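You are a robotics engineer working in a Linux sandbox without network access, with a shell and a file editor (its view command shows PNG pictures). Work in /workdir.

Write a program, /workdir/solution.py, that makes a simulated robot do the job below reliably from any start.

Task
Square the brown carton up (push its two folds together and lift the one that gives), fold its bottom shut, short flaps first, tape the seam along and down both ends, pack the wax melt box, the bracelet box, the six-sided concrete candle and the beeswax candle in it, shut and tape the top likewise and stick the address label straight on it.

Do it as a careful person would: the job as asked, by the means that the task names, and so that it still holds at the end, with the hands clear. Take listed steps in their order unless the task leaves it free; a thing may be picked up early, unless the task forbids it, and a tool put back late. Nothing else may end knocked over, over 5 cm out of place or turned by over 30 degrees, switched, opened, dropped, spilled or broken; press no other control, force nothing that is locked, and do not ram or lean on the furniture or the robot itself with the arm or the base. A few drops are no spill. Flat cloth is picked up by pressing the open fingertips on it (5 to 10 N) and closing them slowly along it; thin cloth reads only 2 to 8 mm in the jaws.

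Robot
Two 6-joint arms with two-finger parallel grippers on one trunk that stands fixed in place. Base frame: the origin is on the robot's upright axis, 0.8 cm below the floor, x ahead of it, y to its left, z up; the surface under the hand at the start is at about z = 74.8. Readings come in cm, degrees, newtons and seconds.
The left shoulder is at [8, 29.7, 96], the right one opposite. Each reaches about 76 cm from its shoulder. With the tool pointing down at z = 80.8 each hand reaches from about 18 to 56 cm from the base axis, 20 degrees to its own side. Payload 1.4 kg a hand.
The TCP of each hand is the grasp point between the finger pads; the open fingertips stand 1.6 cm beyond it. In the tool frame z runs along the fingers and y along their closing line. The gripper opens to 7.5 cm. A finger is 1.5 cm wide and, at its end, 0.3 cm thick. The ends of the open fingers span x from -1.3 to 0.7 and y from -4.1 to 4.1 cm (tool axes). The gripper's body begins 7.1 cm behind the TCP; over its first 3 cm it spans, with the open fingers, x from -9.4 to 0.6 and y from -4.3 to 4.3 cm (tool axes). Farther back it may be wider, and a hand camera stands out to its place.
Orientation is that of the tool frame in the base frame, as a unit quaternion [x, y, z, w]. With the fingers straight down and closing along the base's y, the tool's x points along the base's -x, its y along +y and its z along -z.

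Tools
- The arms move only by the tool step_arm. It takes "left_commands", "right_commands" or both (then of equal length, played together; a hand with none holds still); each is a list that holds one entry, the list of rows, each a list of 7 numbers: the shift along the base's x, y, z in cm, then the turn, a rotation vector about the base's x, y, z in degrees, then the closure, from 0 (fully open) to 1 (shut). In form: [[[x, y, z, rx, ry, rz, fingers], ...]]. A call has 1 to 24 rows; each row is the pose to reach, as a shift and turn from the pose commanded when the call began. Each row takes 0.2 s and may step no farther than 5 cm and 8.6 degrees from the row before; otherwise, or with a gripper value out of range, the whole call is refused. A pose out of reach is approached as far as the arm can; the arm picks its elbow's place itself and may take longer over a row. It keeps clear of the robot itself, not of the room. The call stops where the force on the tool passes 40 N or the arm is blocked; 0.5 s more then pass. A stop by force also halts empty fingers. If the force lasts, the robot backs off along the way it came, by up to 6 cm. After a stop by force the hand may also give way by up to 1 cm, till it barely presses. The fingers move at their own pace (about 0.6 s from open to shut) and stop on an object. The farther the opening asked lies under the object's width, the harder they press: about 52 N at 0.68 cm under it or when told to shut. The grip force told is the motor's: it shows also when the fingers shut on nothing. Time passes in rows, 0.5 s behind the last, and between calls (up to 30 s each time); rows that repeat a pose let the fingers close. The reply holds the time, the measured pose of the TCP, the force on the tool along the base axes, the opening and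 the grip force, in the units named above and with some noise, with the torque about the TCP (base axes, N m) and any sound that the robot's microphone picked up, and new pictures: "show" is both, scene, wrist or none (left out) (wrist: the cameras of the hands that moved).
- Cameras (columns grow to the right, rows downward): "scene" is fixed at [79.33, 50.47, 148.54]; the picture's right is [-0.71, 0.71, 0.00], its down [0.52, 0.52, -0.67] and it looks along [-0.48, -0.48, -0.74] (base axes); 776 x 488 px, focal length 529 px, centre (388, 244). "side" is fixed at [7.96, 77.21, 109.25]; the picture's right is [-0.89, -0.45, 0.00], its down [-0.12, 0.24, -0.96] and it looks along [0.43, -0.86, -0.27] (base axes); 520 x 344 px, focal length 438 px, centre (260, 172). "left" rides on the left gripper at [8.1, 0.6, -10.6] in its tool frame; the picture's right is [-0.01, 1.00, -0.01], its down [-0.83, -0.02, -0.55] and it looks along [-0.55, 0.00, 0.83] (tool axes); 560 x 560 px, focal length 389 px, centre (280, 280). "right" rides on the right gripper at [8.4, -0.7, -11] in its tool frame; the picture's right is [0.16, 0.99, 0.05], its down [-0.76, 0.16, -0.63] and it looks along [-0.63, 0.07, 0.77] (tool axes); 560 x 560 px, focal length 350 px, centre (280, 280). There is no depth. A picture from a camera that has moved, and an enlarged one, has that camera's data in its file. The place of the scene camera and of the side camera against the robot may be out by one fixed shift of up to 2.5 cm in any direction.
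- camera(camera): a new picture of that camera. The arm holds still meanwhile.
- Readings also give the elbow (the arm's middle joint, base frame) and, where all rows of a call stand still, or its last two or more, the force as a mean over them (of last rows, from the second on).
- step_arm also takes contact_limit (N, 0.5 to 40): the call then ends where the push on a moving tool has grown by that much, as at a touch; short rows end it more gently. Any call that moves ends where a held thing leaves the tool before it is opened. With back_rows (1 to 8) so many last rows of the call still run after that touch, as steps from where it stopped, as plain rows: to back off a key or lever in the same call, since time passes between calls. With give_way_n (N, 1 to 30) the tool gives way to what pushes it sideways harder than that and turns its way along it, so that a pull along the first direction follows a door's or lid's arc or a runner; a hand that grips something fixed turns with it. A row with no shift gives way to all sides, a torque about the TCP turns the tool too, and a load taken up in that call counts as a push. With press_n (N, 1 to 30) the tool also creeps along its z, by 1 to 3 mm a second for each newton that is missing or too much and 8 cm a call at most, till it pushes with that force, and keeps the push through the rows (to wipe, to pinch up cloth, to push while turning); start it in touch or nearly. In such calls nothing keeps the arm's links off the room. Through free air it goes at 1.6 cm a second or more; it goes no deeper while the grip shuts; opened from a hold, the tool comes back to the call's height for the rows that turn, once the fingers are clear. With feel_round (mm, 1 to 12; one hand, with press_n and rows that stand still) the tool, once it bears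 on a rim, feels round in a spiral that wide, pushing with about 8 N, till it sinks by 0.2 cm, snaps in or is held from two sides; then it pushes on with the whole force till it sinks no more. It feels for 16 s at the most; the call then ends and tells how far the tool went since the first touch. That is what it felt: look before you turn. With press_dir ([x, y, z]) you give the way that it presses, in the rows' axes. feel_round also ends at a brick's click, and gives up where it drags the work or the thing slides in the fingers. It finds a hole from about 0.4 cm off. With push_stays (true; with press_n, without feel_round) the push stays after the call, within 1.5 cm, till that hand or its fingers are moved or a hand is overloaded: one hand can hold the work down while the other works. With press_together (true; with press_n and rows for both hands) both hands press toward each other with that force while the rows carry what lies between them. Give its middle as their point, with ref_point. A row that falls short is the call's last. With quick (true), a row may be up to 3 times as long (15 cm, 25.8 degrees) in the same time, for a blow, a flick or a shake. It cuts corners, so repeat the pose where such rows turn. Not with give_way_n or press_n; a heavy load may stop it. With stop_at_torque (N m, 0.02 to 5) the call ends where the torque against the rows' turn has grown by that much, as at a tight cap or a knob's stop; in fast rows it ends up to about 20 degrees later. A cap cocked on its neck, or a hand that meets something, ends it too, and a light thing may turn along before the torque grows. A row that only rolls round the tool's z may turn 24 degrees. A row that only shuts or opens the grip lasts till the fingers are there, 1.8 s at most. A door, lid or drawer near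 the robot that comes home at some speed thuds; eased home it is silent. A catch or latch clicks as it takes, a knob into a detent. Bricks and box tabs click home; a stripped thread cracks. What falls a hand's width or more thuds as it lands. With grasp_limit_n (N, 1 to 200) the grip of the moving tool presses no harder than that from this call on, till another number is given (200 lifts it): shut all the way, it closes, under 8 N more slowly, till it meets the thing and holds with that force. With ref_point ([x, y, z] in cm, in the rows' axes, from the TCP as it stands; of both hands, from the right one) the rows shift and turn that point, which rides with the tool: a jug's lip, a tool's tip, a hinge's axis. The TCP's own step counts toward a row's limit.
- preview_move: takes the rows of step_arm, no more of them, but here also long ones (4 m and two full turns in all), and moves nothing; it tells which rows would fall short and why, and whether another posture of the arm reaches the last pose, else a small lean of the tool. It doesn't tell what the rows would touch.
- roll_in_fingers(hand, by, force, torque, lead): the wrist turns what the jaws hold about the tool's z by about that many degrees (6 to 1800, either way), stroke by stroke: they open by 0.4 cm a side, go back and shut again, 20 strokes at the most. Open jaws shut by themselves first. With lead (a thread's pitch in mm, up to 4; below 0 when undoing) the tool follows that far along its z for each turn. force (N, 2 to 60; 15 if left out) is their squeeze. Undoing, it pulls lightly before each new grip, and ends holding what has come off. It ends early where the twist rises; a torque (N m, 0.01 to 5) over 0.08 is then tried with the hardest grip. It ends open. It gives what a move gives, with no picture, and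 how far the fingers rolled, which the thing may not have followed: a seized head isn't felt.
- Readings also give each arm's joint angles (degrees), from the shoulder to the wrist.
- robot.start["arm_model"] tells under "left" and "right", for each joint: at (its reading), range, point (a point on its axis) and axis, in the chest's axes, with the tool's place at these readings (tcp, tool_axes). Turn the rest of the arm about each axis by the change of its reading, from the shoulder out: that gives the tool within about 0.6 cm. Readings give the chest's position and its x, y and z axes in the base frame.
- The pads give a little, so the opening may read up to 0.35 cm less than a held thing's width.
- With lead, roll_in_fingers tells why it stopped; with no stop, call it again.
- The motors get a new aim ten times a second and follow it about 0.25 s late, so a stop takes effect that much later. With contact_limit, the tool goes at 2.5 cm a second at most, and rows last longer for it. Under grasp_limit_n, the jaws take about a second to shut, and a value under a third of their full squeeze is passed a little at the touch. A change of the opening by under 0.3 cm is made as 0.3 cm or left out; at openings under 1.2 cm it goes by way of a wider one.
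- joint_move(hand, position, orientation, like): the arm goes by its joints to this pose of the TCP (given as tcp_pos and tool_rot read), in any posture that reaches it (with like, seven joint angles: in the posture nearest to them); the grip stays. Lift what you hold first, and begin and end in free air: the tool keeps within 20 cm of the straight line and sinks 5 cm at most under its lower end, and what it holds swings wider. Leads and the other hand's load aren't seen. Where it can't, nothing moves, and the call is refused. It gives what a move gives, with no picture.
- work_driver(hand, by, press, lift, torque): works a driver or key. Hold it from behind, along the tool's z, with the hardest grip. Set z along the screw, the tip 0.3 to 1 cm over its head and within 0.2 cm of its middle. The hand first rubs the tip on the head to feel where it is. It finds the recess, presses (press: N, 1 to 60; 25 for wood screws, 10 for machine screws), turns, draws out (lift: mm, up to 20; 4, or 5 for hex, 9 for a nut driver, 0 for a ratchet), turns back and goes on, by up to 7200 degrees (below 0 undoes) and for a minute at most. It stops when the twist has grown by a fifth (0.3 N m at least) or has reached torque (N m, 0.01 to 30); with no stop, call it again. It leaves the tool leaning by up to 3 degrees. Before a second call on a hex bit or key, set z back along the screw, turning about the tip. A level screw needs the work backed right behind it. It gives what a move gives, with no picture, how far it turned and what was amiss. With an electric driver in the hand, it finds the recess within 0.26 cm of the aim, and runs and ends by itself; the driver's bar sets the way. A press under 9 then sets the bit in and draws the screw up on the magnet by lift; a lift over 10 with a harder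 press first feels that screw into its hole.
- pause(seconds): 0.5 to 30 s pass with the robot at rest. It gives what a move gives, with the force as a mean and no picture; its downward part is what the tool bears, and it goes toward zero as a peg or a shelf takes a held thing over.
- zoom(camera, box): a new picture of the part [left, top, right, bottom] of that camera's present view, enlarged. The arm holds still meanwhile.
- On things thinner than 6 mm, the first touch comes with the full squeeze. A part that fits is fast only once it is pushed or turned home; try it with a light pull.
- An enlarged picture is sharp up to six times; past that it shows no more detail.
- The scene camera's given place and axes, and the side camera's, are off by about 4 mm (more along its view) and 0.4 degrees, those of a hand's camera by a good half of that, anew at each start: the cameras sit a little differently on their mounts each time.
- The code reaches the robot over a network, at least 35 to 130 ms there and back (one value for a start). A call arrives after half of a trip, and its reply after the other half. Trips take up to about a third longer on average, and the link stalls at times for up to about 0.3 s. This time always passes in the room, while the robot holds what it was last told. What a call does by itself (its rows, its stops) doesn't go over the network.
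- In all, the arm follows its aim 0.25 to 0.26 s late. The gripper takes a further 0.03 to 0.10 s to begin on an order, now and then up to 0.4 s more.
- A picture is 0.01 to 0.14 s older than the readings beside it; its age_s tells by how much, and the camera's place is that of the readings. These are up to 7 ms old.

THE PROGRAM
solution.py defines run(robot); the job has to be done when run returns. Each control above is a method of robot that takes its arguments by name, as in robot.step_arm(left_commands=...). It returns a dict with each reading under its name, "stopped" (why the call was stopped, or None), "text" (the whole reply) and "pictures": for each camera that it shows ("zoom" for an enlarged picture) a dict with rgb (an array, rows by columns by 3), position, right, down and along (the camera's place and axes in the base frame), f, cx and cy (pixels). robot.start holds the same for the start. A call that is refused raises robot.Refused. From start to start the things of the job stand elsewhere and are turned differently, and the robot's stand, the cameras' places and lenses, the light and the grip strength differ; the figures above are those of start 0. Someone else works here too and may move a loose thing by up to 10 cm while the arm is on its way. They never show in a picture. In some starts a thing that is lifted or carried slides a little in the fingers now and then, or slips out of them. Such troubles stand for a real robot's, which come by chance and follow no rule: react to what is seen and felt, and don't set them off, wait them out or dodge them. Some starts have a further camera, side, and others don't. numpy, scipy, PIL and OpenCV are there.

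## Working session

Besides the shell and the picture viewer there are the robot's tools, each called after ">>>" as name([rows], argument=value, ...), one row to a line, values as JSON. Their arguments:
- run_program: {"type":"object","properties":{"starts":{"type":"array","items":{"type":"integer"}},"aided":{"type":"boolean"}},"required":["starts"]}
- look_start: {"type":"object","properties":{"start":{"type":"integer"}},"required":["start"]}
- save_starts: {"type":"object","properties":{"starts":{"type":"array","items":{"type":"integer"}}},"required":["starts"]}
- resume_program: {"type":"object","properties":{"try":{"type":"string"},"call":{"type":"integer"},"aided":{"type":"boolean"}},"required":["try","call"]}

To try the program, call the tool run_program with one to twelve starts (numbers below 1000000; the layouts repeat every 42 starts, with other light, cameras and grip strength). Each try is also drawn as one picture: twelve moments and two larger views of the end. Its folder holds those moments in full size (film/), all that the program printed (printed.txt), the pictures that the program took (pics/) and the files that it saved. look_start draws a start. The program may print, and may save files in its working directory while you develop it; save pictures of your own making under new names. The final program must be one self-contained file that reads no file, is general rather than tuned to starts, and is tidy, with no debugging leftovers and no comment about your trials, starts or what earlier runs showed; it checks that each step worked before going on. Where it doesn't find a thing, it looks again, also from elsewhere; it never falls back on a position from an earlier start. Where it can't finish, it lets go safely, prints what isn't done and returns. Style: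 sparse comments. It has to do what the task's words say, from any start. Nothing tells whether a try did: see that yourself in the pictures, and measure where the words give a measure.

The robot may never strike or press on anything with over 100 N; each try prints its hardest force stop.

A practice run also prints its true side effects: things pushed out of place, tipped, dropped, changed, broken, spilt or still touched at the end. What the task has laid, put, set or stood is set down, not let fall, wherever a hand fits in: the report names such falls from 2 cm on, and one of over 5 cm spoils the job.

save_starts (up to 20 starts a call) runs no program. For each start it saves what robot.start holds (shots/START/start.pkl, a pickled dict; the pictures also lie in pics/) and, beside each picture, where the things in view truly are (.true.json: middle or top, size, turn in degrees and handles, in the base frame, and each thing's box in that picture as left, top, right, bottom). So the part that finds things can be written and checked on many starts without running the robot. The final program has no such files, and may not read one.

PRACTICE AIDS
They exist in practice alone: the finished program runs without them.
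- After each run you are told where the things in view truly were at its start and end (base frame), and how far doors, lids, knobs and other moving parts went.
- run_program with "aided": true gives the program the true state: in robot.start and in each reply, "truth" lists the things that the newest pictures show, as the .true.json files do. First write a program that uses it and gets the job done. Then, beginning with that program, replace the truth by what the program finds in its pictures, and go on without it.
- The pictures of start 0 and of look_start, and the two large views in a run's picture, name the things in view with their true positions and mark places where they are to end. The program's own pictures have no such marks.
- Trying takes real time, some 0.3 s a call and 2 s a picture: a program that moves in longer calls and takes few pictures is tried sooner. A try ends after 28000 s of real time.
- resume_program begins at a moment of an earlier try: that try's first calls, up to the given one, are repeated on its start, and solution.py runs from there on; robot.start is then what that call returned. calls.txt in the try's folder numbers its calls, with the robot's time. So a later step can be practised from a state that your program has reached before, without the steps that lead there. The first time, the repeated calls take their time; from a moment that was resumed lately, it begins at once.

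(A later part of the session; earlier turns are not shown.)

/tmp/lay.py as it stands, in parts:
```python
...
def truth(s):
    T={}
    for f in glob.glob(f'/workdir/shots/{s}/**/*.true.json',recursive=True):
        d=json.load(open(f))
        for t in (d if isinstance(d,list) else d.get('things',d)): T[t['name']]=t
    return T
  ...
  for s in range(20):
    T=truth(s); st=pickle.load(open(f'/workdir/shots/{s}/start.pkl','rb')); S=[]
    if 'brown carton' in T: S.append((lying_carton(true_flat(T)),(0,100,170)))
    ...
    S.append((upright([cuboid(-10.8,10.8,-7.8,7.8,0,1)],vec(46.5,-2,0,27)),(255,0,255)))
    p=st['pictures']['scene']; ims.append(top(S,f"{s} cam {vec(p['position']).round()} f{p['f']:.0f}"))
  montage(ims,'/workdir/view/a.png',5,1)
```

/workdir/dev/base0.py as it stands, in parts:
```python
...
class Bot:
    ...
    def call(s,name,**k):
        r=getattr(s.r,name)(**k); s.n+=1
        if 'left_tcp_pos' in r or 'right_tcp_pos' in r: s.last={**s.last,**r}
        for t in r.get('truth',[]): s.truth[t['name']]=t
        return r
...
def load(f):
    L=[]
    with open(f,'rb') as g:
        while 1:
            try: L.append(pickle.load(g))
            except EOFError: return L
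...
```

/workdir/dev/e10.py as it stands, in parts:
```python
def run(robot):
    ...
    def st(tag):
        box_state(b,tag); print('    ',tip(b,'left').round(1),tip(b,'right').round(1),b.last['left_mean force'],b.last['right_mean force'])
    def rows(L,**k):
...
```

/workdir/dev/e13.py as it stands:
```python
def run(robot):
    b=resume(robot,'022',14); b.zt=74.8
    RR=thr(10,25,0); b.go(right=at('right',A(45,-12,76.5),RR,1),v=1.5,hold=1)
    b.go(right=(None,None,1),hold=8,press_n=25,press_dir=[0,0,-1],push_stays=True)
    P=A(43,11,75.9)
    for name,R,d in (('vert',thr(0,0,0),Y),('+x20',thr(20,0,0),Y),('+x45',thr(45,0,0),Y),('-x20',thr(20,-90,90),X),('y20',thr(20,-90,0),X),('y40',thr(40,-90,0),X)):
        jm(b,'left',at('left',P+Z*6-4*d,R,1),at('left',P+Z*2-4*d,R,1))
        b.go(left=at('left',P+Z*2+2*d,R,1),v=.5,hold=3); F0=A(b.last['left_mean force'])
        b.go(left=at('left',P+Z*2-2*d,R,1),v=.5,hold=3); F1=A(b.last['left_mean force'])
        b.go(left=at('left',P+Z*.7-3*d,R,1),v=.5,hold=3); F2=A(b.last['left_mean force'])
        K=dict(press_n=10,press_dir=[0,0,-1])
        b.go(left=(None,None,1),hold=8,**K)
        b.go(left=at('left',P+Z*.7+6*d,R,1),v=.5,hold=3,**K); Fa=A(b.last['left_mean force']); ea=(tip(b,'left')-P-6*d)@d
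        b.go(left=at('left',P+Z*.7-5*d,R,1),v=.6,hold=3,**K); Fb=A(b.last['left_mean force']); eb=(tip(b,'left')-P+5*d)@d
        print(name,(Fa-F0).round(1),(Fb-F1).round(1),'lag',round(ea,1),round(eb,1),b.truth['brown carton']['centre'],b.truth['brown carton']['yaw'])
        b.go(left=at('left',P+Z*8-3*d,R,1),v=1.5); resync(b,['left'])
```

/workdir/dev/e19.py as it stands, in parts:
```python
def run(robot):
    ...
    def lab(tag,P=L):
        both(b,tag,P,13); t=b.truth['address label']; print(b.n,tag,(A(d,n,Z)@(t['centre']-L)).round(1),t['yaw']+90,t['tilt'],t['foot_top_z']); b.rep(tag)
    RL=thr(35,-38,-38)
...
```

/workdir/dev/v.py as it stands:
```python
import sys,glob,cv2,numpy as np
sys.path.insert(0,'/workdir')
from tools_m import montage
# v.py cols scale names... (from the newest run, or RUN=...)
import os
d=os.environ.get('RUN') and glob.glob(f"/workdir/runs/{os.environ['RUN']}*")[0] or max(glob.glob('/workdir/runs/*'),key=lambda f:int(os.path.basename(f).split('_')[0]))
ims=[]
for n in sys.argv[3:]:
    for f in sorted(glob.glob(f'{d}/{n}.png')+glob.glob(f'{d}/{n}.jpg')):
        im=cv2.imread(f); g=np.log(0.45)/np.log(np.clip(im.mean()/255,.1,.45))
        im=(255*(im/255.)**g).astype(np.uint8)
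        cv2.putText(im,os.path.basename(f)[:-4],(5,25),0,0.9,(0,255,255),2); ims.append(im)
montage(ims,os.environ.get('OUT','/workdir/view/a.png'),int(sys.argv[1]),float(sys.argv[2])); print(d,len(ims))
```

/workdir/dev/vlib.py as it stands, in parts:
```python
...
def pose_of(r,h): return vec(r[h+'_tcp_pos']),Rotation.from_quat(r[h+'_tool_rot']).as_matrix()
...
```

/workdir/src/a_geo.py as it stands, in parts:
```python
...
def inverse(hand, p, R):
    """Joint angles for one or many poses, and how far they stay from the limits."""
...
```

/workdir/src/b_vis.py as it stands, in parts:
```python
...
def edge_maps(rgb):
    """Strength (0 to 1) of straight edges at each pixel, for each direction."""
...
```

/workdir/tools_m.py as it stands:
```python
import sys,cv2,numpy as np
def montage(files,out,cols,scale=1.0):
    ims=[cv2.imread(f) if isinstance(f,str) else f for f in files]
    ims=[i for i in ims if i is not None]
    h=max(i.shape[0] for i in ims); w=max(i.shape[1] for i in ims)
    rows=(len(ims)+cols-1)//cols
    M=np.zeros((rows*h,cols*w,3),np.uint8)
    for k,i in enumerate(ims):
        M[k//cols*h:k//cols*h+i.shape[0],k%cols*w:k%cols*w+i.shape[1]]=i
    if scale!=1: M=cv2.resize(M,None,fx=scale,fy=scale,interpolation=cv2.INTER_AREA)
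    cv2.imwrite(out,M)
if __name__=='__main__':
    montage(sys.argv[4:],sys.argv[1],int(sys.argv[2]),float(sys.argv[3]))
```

>>> resume_program(try="055_start0", call=194, aided=true)

```text
start 0: the program ran to its end; ended at 949 s after 86 calls; force stops 0; side effects: parcel carton back top is still touched; parcel carton front top is still touched; picture: runs/056_start0/film.png
truly, at the start (base frame, cm): brown carton middle [42.5, 2.2, 75.0], turned -105.0 degrees; wax melt box middle [27.2, 27.2, 76.1], turned -126.0 degrees; brown carton inside top [37.9, 3.4, 82.6], turned -105.0 degrees; bracelet box middle [52.2, 29.0, 76.2], turned 141.0 degrees; six-sided concrete candle middle [38.9, 31.5, 77.0], turned 159.0 degrees; beeswax candle middle [33.1, 36.9, 78.6], turned -90.0 degrees; address label middle [43.3, -48.4, 82.3], turned -105.0 degrees; brown carton back bottom flap middle [29.7, -9.9, 75.9], turned to 0.0 degrees (shut 90.0, open 0.0); brown carton right bottom flap middle [29.3, -12.9, 75.2], turned to -0.0 degrees (shut 90.0, open 0.0); brown carton back wall middle [38.6, -12.3, 75.9], turned to 178.0 degrees (shut 90.0, open 0.0); brown carton front bottom flap middle [33.7, 4.5, 75.0], turned to 0.0 degrees (shut 90.0, open 0.0); brown carton left bottom flap middle [34.8, 7.4, 75.6], turned to 0.0 degrees (shut 90.0, open 0.0); brown carton left wall middle [43.3, 5.1, 75.6], turned to 2.0 degrees (shut 90.0, open 0.0); brown carton back top flap middle [47.4, -14.7, 75.9], turned to 0.0 degrees (shut 90.0, open 0.0); brown carton front top flap middle [51.3, -0.2, 75.0], turned to 0.0 degrees (shut 90.0, open 0.0); brown carton left top flap middle [51.7, 2.8, 75.6], turned to 0.0 degrees (shut 90.0, open 0.0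)
truly, at the end (base frame, cm): brown carton middle [41.6, -1.2, 80.4], turned 33.0 degrees; wax melt box middle [27.2, 27.2, 76.1], turned -126.0 degrees; bracelet box middle [52.8, 29.5, 76.2], turned 143.0 degrees; six-sided concrete candle middle [38.9, 31.5, 77.0], turned 159.0 degrees; beeswax candle middle [33.1, 36.9, 78.6], turned -90.0 degrees; address label middle [43.3, -48.4, 82.3], turned -105.0 degrees; brown carton back top flap middle [49.5, -13.5, 89.6], turned to 9.9 degrees (shut 90.0, open 0.0); brown carton front top flap middle [42.2, -2.0, 89.4], turned to 16.4 degrees (shut 90.0, open 0.0); brown carton back wall middle [49.8, -14.2, 80.5], turned to 89.4 degrees (shut 90.0, open 0.0); brown carton left top flap middle [39.9, -11.4, 86.3], turned to 77.8 degrees (shut 90.0, open 0.0); brown carton right top flap middle [51.5, -3.9, 85.8], turned to 83.4 degrees (shut 90.0, open 0.0); brown carton left wall middle [36.7, -13.5, 80.6], turned to 90.6 degrees (shut 90.0, open 0.0); brown carton right wall middle [54.7, -2.0, 80.3], turned to 90.5 degrees (shut 90.0, open 0.0); brown carton front bottom flap middle [43.7, -4.5, 75.1], turned to 89.7 degrees (shut 90.0, open 0.0); brown carton left bottom flap middle [39.9, -11.6, 75.6], turned to 89.7 degrees (shut 90.0, open 0.0); red tape gun middle [36.4, -31.8, 77.7], turned 37.0 degrees
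truly, parts that move: brown carton back bottom flap turns from 90 (shut) to 0 (open) degrees: 0 at the start, 0 to 90 on the way, 89.6 at the end; brown carton right bottom flap turns from 90 (shut) to 0 (open) degrees: -0 at the start, -0 to -0 on the way, -0 at the end; brown carton back wall turns from 90 (shut) to 0 (open) degrees: 178 at the start, 88.8 to 178 on the way, 89.4 at the end; brown carton front bottom flap turns from 90 (shut) to 0 (open) degrees: 0 at the start, 0 to 90.2 on the way, 89.7 at the end; brown carton left bottom flap turns from 90 (shut) to 0 (open) degrees: 0 at the start, 0 to 89.7 on the way, 89.7 at the end; brown carton left wall turns from 90 (shut) to 0 (open) degrees: 2 at the start, 2 to 91.2 on the way, 90.6 at the end; brown carton back top flap turns from 90 (shut) to 0 (open) degrees: 0 at the start, 0 to 10 on the way, 9.9 at the end; brown carton front top flap turns from 90 (shut) to 0 (open) degrees: 0 at the start, 0 to 16.4 on the way, 16.4 at the end
 F [-10.   2.   3.] [-3. -2. -0.]
IK!  left [ 30.  61.  27.  78.  72. -25.] -1
IK!  left [ 30.  62.  14.  91.  72. -25.] -15
222 free [40.1, 1.8, 80.3] 34.0 90 w 91.0 B [90, 90, 90, 90] T [78, 65, 1, 3] F [ 4. -4. -1.] [-2. -2.  1.]
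0.0 [77.5, 64.7, 1.4, 3.1] 4 | 1.0 [77.5, 64.7, 3.7, 4.4] 10 | 2.0 [77.5, 64.7, 3.8, 6.7] 11 | 3.0 [77.5, 64.7, 3.8, 7.5] 12 | 4.0 [77.5, 64.7, 3.9, 7.8] 15 | 5.0 [77.7, 64.8, 4.1, 8.3] 19 | 6.0 [77.7, 64.8, 4.1, 8.3] 18 | 
IK!  left [ 30.  62.  14.  92.  72. -26.] -15
IK!  left [ 30.  63.  23.  80.  72. -26.] -5
237 held [40.1, 1.9, 80.3] 33.0 90 w 90.9 B [90, 90, 90, 90] T [78, 115, 1, 3] F [-3. -2.  5.] [-3. -2. -1.]
IK!  left [ 30.  63.  23.  80.  72. -26.] -5
IK!  left [ 30.  62.  14.  92.  72. -26.] -15
238 free [40.1, 1.9, 80.3] 33.0 90 w 90.9 B [90, 90, 90, 90] T [78, 69, 1, 3] F [-2. -0. -1.] [-2. -1. -0.]
0.0 [77.5, 69.0, 1.4, 2.7] 3 | 1.0 [77.5, 69.0, 4.7, 3.6] 7 | 2.0 [77.5, 69.0, 4.8, 5.6] 10 | 3.0 [77.5, 69.0, 4.9, 7.6] 13 | 4.0 [77.5, 69.0, 5.0, 8.3] 15 | 5.0 [77.6, 69.0, 5.1, 8.6] 17 | 6.0 [77.7, 69.1, 5.4, 9.2] 19 | 
IK!  left [ 30.  62.  14.  91.  72. -26.] -15
IK!  left [ 30.  64.  22.  81.  72. -26.] -7
253 held [40.2, 1.8, 80.3] 33.0 90 w 90.7 B [90, 90, 90, 90] T [78, 126, 1, 3] F [-1. -2.  4.] [-2. -2. -0.]
IK!  left [ 30.  64.  22.  81.  72. -26.] -7
IK!  left [ 30.  62.  14.  91.  72. -26.] -15
254 free [40.1, 1.8, 80.3] 33.0 90 w 90.7 B [90, 90, 90, 90] T [78, 76, 1, 3] F [ 4. -3. -0.] [-2. -1.  1.]
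0.0 [77.5, 75.7, 1.3, 2.8] 5 | 1.0 [77.5, 75.7, 6.0, 3.3] 8 | 2.0 [77.5, 75.7, 7.7, 5.1] 10 | 3.0 [77.4, 75.7, 7.9, 6.9] 12 | 4.0 [77.4, 75.8, 8.1, 8.6] 14 | 5.0 [77.5, 75.9, 8.3, 9.2] 17 | 6.0 [77.6, 76.1, 9.0, 10.0] 20 | 
IK!  left [ 30.  62.  14.  91.  72. -26.] -15
IK!  left [ 30.  65.  21.  82.  72. -26.] -8
267 !! left hand out of reach, approached as far as the arm can row 20 (row 20: joint 4 at its end (1 is at the shoulder); short by 1.8 cm and 0.0 degrees)
STOPPED None
269 held [40.2, 1.8, 80.3] 33.0 90 w 90.5 B [90, 90, 90, 90] T [78, 138, 1, 3] F [-12.   6.   2.] [-1. -1.  0.]
IK!  left [ 30.  65.  21.  82.  72. -26.] -8
IK!  left [ 30.  62.  14.  91.  72. -26.] -15
270 free [40.1, 1.8, 80.3] 33.0 90 w 90.5 B [90, 90, 90, 90] T [78, 84, 1, 3] F [ 0. -1. -2.] [-3. -2.  1.]
0.0 [77.5, 83.5, 1.3, 2.7] 4 | 1.0 [77.5, 83.5, 4.9, 3.0] 7 | 2.0 [77.4, 83.4, 8.5, 4.4] 10 | 3.0 [77.4, 83.4, 12.6, 5.7] 11 | 4.0 [77.4, 83.4, 15.3, 6.9] 12 | 5.0 [77.6, 83.4, 15.8, 8.6] 15 | 6.0 [77.8, 83.4, 16.3, 9.9] 18 |
```

```bash
cd /workdir; grep -E '\||free|held' runs/056_start0/printed.txt | cut -c1-330; python3 dev/v.py 3 .6 'a*'
```

```text
0.0 [77.4, 61.9, 1.0, 2.1] 5 | 1.0 [77.4, 61.9, 3.2, 3.1] 8 | 2.0 [77.4, 61.9, 3.2, 4.9] 9 | 3.0 [77.4, 61.9, 3.3, 6.9] 11 | 4.0 [77.4, 61.9, 3.3, 7.1] 14 | 5.0 [77.5, 61.9, 3.4, 7.4] 15 | 6.0 [77.6, 61.9, 3.5, 7.7] 19 | 
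221 held [40.1, 1.8, 80.3] 34.0 90 w 91.0 B [90, 90, 90, 90] T [78, 109, 1, 3] F [-10.   2.   3.] [-3. -2. -0.]
222 free [40.1, 1.8, 80.3] 34.0 90 w 91.0 B [90, 90, 90, 90] T [78, 65, 1, 3] F [ 4. -4. -1.] [-2. -2.  1.]
0.0 [77.5, 64.7, 1.4, 3.1] 4 | 1.0 [77.5, 64.7, 3.7, 4.4] 10 | 2.0 [77.5, 64.7, 3.8, 6.7] 11 | 3.0 [77.5, 64.7, 3.8, 7.5] 12 | 4.0 [77.5, 64.7, 3.9, 7.8] 15 | 5.0 [77.7, 64.8, 4.1, 8.3] 19 | 6.0 [77.7, 64.8, 4.1, 8.3] 18 | 
237 held [40.1, 1.9, 80.3] 33.0 90 w 90.9 B [90, 90, 90, 90] T [78, 115, 1, 3] F [-3. -2.  5.] [-3. -2. -1.]
238 free [40.1, 1.9, 80.3] 33.0 90 w 90.9 B [90, 90, 90, 90] T [78, 69, 1, 3] F [-2. -0. -1.] [-2. -1. -0.]
0.0 [77.5, 69.0, 1.4, 2.7] 3 | 1.0 [77.5, 69.0, 4.7, 3.6] 7 | 2.0 [77.5, 69.0, 4.8, 5.6] 10 | 3.0 [77.5, 69.0, 4.9, 7.6] 13 | 4.0 [77.5, 69.0, 5.0, 8.3] 15 | 5.0 [77.6, 69.0, 5.1, 8.6] 17 | 6.0 [77.7, 69.1, 5.4, 9.2] 19 | 
253 held [40.2, 1.8, 80.3] 33.0 90 w 90.7 B [90, 90, 90, 90] T [78, 126, 1, 3] F [-1. -2.  4.] [-2. -2. -0.]
254 free [40.1, 1.8, 80.3] 33.0 90 w 90.7 B [90, 90, 90, 90] T [78, 76, 1, 3] F [ 4. -3. -0.] [-2. -1.  1.]
0.0 [77.5, 75.7, 1.3, 2.8] 5 | 1.0 [77.5, 75.7, 6.0, 3.3] 8 | 2.0 [77.5, 75.7, 7.7, 5.1] 10 | 3.0 [77.4, 75.7, 7.9, 6.9] 12 | 4.0 [77.4, 75.8, 8.1, 8.6] 14 | 5.0 [77.5, 75.9, 8.3, 9.2] 17 | 6.0 [77.6, 76.1, 9.0, 10.0] 20 | 
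269 held [40.2, 1.8, 80.3] 33.0 90 w 90.5 B [90, 90, 90, 90] T [78, 138, 1, 3] F [-12.   6.   2.] [-1. -1.  0.]
270 free [40.1, 1.8, 80.3] 33.0 90 w 90.5 B [90, 90, 90, 90] T [78, 84, 1, 3] F [ 0. -1. -2.] [-3. -2.  1.]
0.0 [77.5, 83.5, 1.3, 2.7] 4 | 1.0 [77.5, 83.5, 4.9, 3.0] 7 | 2.0 [77.4, 83.4, 8.5, 4.4] 10 | 3.0 [77.4, 83.4, 12.6, 5.7] 11 | 4.0 [77.4, 83.4, 15.3, 6.9] 12 | 5.0 [77.6, 83.4, 15.8, 8.6] 15 | 6.0 [77.8, 83.4, 16.3, 9.9] 18 | 
/workdir/runs/056_start0 10
```

```bash
cd /workdir
cat /tmp/f2.py; python3 - <<'E'
import sys; sys.argv=['x']
__name__='lay'
exec(open('/tmp/lay.py').read())
for s in range(20):
    T=truth(s); st=pickle.load(open(f'/workdir/shots/{s}/start.pkl','rb'))
    zt=T['bracelet box']['foot_top_z'][0]
    print(s,zt,vec(st['left_tcp_pos'])-zt*Z,vec(st['right_tcp_pos'])-zt*Z,[(k,p['rgb'].shape[:2],round(p['f'])) for k,p in st['pictures'].items() if k!='side'])
t=time.time(); edge_maps(st['pictures']['left']['rgb']); print(time.time()-t)
for s in (1,3,7,8,12,19):
    L=[]
    with open(f'runs/054_start{s}/log.pkl','rb') as g:
        while 1:
            try: L.append(pickle.load(g))
            except EOFError: break
    for h in HANDS:
        E=vec([inverse(h,*pose_of(r,h))[0]-inverse(h,*c[h][:2])[0] for n,c,r in L if 'left_mean force' in r or 'right_mean force' in r])
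        E=np.unique(E.round(1),axis=0); print(s,h,E.mean(0),E.std(0))
E
```

```text
__name__='x'; exec(open('/tmp/f1.py').read())
out={}; ims=[]
for s in (1,3,7,8,12,19):
    D,T,st=pickle.load(open(f'/workdir/runs/054_start{s}/cal.pkl','rb')); x=true_flat(T); shape=lying_carton(*x); V=corners(shape)
    for n,d in enumerate(D):
        if d[0] not in HANDS: continue
        v=mkview(*d); h=d[0]; p,R=pose_of(d[2],h)
        i,j,t=v.samples(shape,(),25); P=V[i]+t*(V[j]-V[i]); _,_,bins=v.strokes(P,V[j]-V[i])
        E=np.array([cv2.blur(cv2.dilate(e.astype(np.float32)*v.free,np.ones((7,7))),(9,9)) for e in v.edges]); E-=E.mean(0)
        g=np.stack(np.meshgrid(*[np.arange(-8,8.1,1.)]*3),-1).reshape(-1,3)
        Q=np.einsum('nji,kj->nki',turn(g),P-p)+p
        sc=E[(bins,*v.index(v.project(Q)))].mean(1); best=None
        for k in range(4):
            b=g[np.argmax(sc)]; sc[norm(g-b,axis=1)<2.5]=-9
            tw,sd=camfit(v,shape,p,vec(.6,.6,.6,5,5,5),(.8,.5,.3,.2,.1),np.r_[0,0,0,b]); q=v.support(shape).mean()
            if best is None or q>best[0]: best=q,tw,sd,v.eye,v.R
        q,tw,sd,v.eye,v.R=best
        out[s,n]=dict(h=h,q=np.delete(d[2][h+'_joint angles'],2),p=p,R=R,tw=tw,sd=sd,sup=q,eye=v.eye,M=v.R)
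        if s in(12,3): print(s,n,h[0],round(q,2),out[s,n]['q'].round(),tw[:3].round(1),'w',tw[3:].round(1),'tool',(tw[3:]@R).round(1),sd[3:].max().round(1))
        if s==12 and n%2: ims.append(draw(v,[shape],str(n)))
pickle.dump(out,open('/tmp/poses.pkl','wb')); montage(ims,'/workdir/view/a.png',4,.75)
0 74.8 [30.53 25.13 24.01] [26.56 -6.14 24.09] [('scene', (488, 776), 529), ('right', (560, 560), 350), ('left', (560, 560), 389)]
1 73.5 [18.77 52.65 28.93] [27.26 -0.86 23.56] [('scene', (488, 776), 627), ('right', (560, 560), 364), ('left', (560, 560), 424)]
2 74.1 [21.84 50.52 24.06] [26.76 -6.17 24.19] [('scene', (488, 776), 562), ('right', (560, 560), 418), ('left', (560, 560), 425)]
3 74.9 [33.56 21.11 24.19] [26.52 -7.08 24.21] [('scene', (488, 776), 670), ('right', (560, 560), 426), ('left', (560, 560), 422)]
4 73.3 [28.39 17.97 27.98] [26.27 -7.66 24.56] [('scene', (488, 776), 670), ('right', (560, 560), 348), ('left', (560, 560), 371)]
5 74.6 [30.33 34.5  26.8 ] [27.24 -0.7  24.79] [('scene', (488, 776), 612), ('right', (560, 560), 414), ('left', (560, 560), 394)]
6 74.7 [17.54 53.32 23.41] [27.31 -0.14 23.49] [('scene', (488, 776), 476), ('right', (560, 560), 388), ('left', (560, 560), 357)]
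7 73.5 [26.43 45.85 23.49] [ 29.71 -15.25  26.4 ] [('scene', (488, 776), 655), ('right', (560, 560), 405), ('left', (560, 560), 371)]
8 74.8 [29.14 26.9  24.51] [27.05 -3.4  24.63] [('scene', (488, 776), 545), ('right', (560, 560), 412), ('left', (560, 560), 358)]
9 74.7 [22.56 49.71 25.86] [26.62 -6.   24.02] [('scene', (488, 776), 516), ('right', (560, 560), 368), ('left', (560, 560), 396)]
10 73.2 [31.2 24.3 24.3] [26.51 -6.33 28.71] [('scene', (488, 776), 540), ('right', (560, 560), 404), ('left', (560, 560), 415)]
11 74.9 [32.1  23.27 23.46] [27.19 -2.55 23.56] [('scene', (488, 776), 650), ('right', (560, 560), 422), ('left', (560, 560), 358)]
12 74.0 [31.35 39.23 23.96] [27.26  1.08 24.05] [('scene', (488, 776), 435), ('right', (560, 560), 350), ('left', (560, 560), 397)]
13 74.1 [21.2  50.84 23.74] [26.83 -5.23 23.83] [('scene', (488, 776), 634), ('right', (560, 560), 405), ('left', (560, 560), 354)]
14 74.6 [32.79 25.99 23.79] [26.72 -6.33 23.79] [('scene', (488, 776), 559), ('right', (560, 560), 362), ('left', (560, 560), 365)]
15 74.0 [19.63 52.13 26.41] [27.28 -2.77 24.07] [('scene', (488, 776), 604), ('right', (560, 560), 388), ('left', (560, 560), 365)]
16 74.4 [34.83 25.33 24.19] [26.9  -4.36 24.22] [('scene', (488, 776), 631), ('right', (560, 560), 391), ('left', (560, 560), 392)]
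17 73.8 [29.12 26.63 28.89] [26.8  -5.14 27.12] [('scene', (488, 776), 449), ('right', (560, 560), 379), ('left', (560, 560), 384)]
18 73.7 [33.77 20.74 23.74] [26.77 -5.72 26.93] [('scene', (488, 776), 456), ('right', (560, 560), 365), ('left', (560, 560), 382)]
19 73.9 [28.05 18.07 29.4 ] [26.88 -4.64 24.  ] [('scene', (488, 776), 645), ('right', (560, 560), 380), ('left', (560, 560), 401)]
0.16109371185302734
1 left [-0.07 -0.01 -0.06  0.19  0.01 -0.14] [0.15 0.26 0.19 0.49 0.59 0.67]
1 right [-0.06 -0.29  0.43 -0.04  0.05 -0.17] [0.18 0.4  0.54 0.57 0.66 0.51]
3 left [-0.05 -0.36  0.44 -0.23  0.03 -0.1 ] [0.27 0.45 0.71 0.5  0.59 0.77]
3 right [-0.07  0.12  0.1  -0.02  0.12 -0.04] [0.26 0.43 0.44 0.52 0.55 0.65]
7 left [ 0.03  0.19 -0.14 -0.14 -0.09  0.15] [0.31 0.31 0.56 0.54 0.67 0.41]
7 right [-0.05 -0.09 -0.05  0.38  0.31  0.1 ] [0.25 0.33 0.36 0.34 0.61 0.53]
8 left [-0.03 -0.13  0.04  0.12  0.07 -0.01] [0.27 0.24 0.3  0.6  0.55 0.63]
8 right [-0.07  0.09 -0.11  0.26 -0.01  0.01] [0.24 0.35 0.42 0.62 0.56 0.57]
12 left [ 0.01 -0.02  0.05  0.1   0.09  0.  ] [0.11 0.29 0.34 0.59 0.52 0.52]
12 right [ 0.    0.03  0.02  0.12  0.04 -0.14] [0.18 0.36 0.44 0.47 0.66 0.48]
19 left [-0.03 -0.05  0.05 -0.17 -0.01 -0.05] [0.22 0.25 0.28 0.39 0.55 0.65]
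19 right [ 0.15 -0.43  0.36 -0.3   0.    0.95] [0.26 0.95 0.95 0.99 0.63 1.  ]
```

```bash
cd /workdir; df -h . | tail -1; du -sh runs; ls runs/054_start1 runs/054_start1/pics | head -30; head -c 600 runs/054_start1/calls.txt; ls runs/056_start0/pics | head -5; grep -h "!!\|STOPPED" runs/*/printed.txt | sed 's/^[0-9]* //; s/[0-9.]\+/N/g' | sort | uniq -c | sort -rn | cut -c1-260 | head -20
```

```text
/dev/vda        252G  2.2G   79G   3% /
668M	runs
runs/054_start1:
cal.pkl
calls.txt
film
film.png
log.pkl
pics
printed.txt
solution.py

runs/054_start1/pics:
000_left.json
000_left.png
000_right.json
000_right.png
000_scene.json
000_scene.png
000_side.json
000_side.png
004_scene.json
004_scene.png
005_side.json
005_side.png
006_zoom.json
006_zoom.png
007_zoom.json
007_zoom.png
008_zoom.json
008_zoom.png
009_zoom.json
1 2.6 s step_arm
2 6.2 s step_arm
3 6.3 s camera
4 6.4 s camera
5 6.5 s zoom
6 6.7 s zoom
7 6.8 s zoom
8 6.9 s zoom
9 7.0 s zoom
10 7.1 s zoom
11 11.0 s step_arm
12 11.1 s camera
13 14.3 s step_arm
14 14.4 s camera
15 17.2 s step_arm
16 17.3 s camera
17 20.9 s step_arm
18 21.1 s camera
19 23.9 s step_arm
20 24.0 s camera
21 26.8 s step_arm
22 26.9 s camera
23 29.7 s step_arm
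24 29.8 s camera
25 33.4 s step_arm
26 33.5 s camera
27 39.1 s step_arm
28 41.7 s step_arm
29 41.8 s camera
30 44.8 s step_arm
31 44.9 s camera
32 47.7 s step_arm
33 47.8 s camera
34 50.9 s step_arm
35 51.0 s camera
36 56.256_scene.json
256_scene.png
263_scene.json
263_scene.png
274_zoom.json
     17 STOPPED None
     12 !! right hand out of reach, approached as far as the arm can row N (row N: joint N at its end (N is at the shoulder); short by N cm and N degrees)
      9 STOPPED stopped in row N (right hand): the force on the tool passed its limit at N N (the readings are from after the stop); the commanded pose is now the measured one
      9 !! heard rip
      6 STOPPED stopped in row N (left hand): the arm was blocked (hand on the other arm); the commanded pose is now the measured one
      5 STOPPED stopped in row N (left hand): the force on the tool passed its limit at N N (the readings are from after the stop); the commanded pose is now the measured one
      5 !! right hand out of reach, approached as far as the arm can row N (row N: the arm would meet the robot's body; short by N cm and N degrees)
      5 !! left hand out of reach, approached as far as the arm can row N (row N: the arm would meet the other arm; short by N cm and N degrees)
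      5 !! heard snap
      4 STOPPED stopped in row N (left hand): the arm was blocked (hand on something outside); the commanded pose is now the measured one
      4 !! heard rip, rip, rip
      2 !! right hand out of reach, approached as far as the arm can row N (row N: the arm would meet the other arm; short by N cm and N degrees)
      2 !! left hand out of reach, approached as far as the arm can row N (row N: the arm would meet the robot's body; short by N cm and N degrees)
      2 !! left hand out of reach, approached as far as the arm can row N (row N: joint N at its end (N is at the shoulder); short by N cm and N degrees)
      2 !! heard rip, rip
      1 STOPPED stopped in row N (right hand): the force on the tool changed by as much as was asked; the commanded pose now lies on the row's line, as far along as the tool got
      1 STOPPED stopped in row N (right hand): the arm was blocked; the commanded pose is now the measured one
      1 STOPPED stopped in row N (right hand): the arm was blocked (forearm on the other arm); the commanded pose is now the measured one
      1 !! right hand out of reach, approached as far as the arm can row N (row N: the arm can't take that pose from this posture; short by N cm and N degrees)
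```

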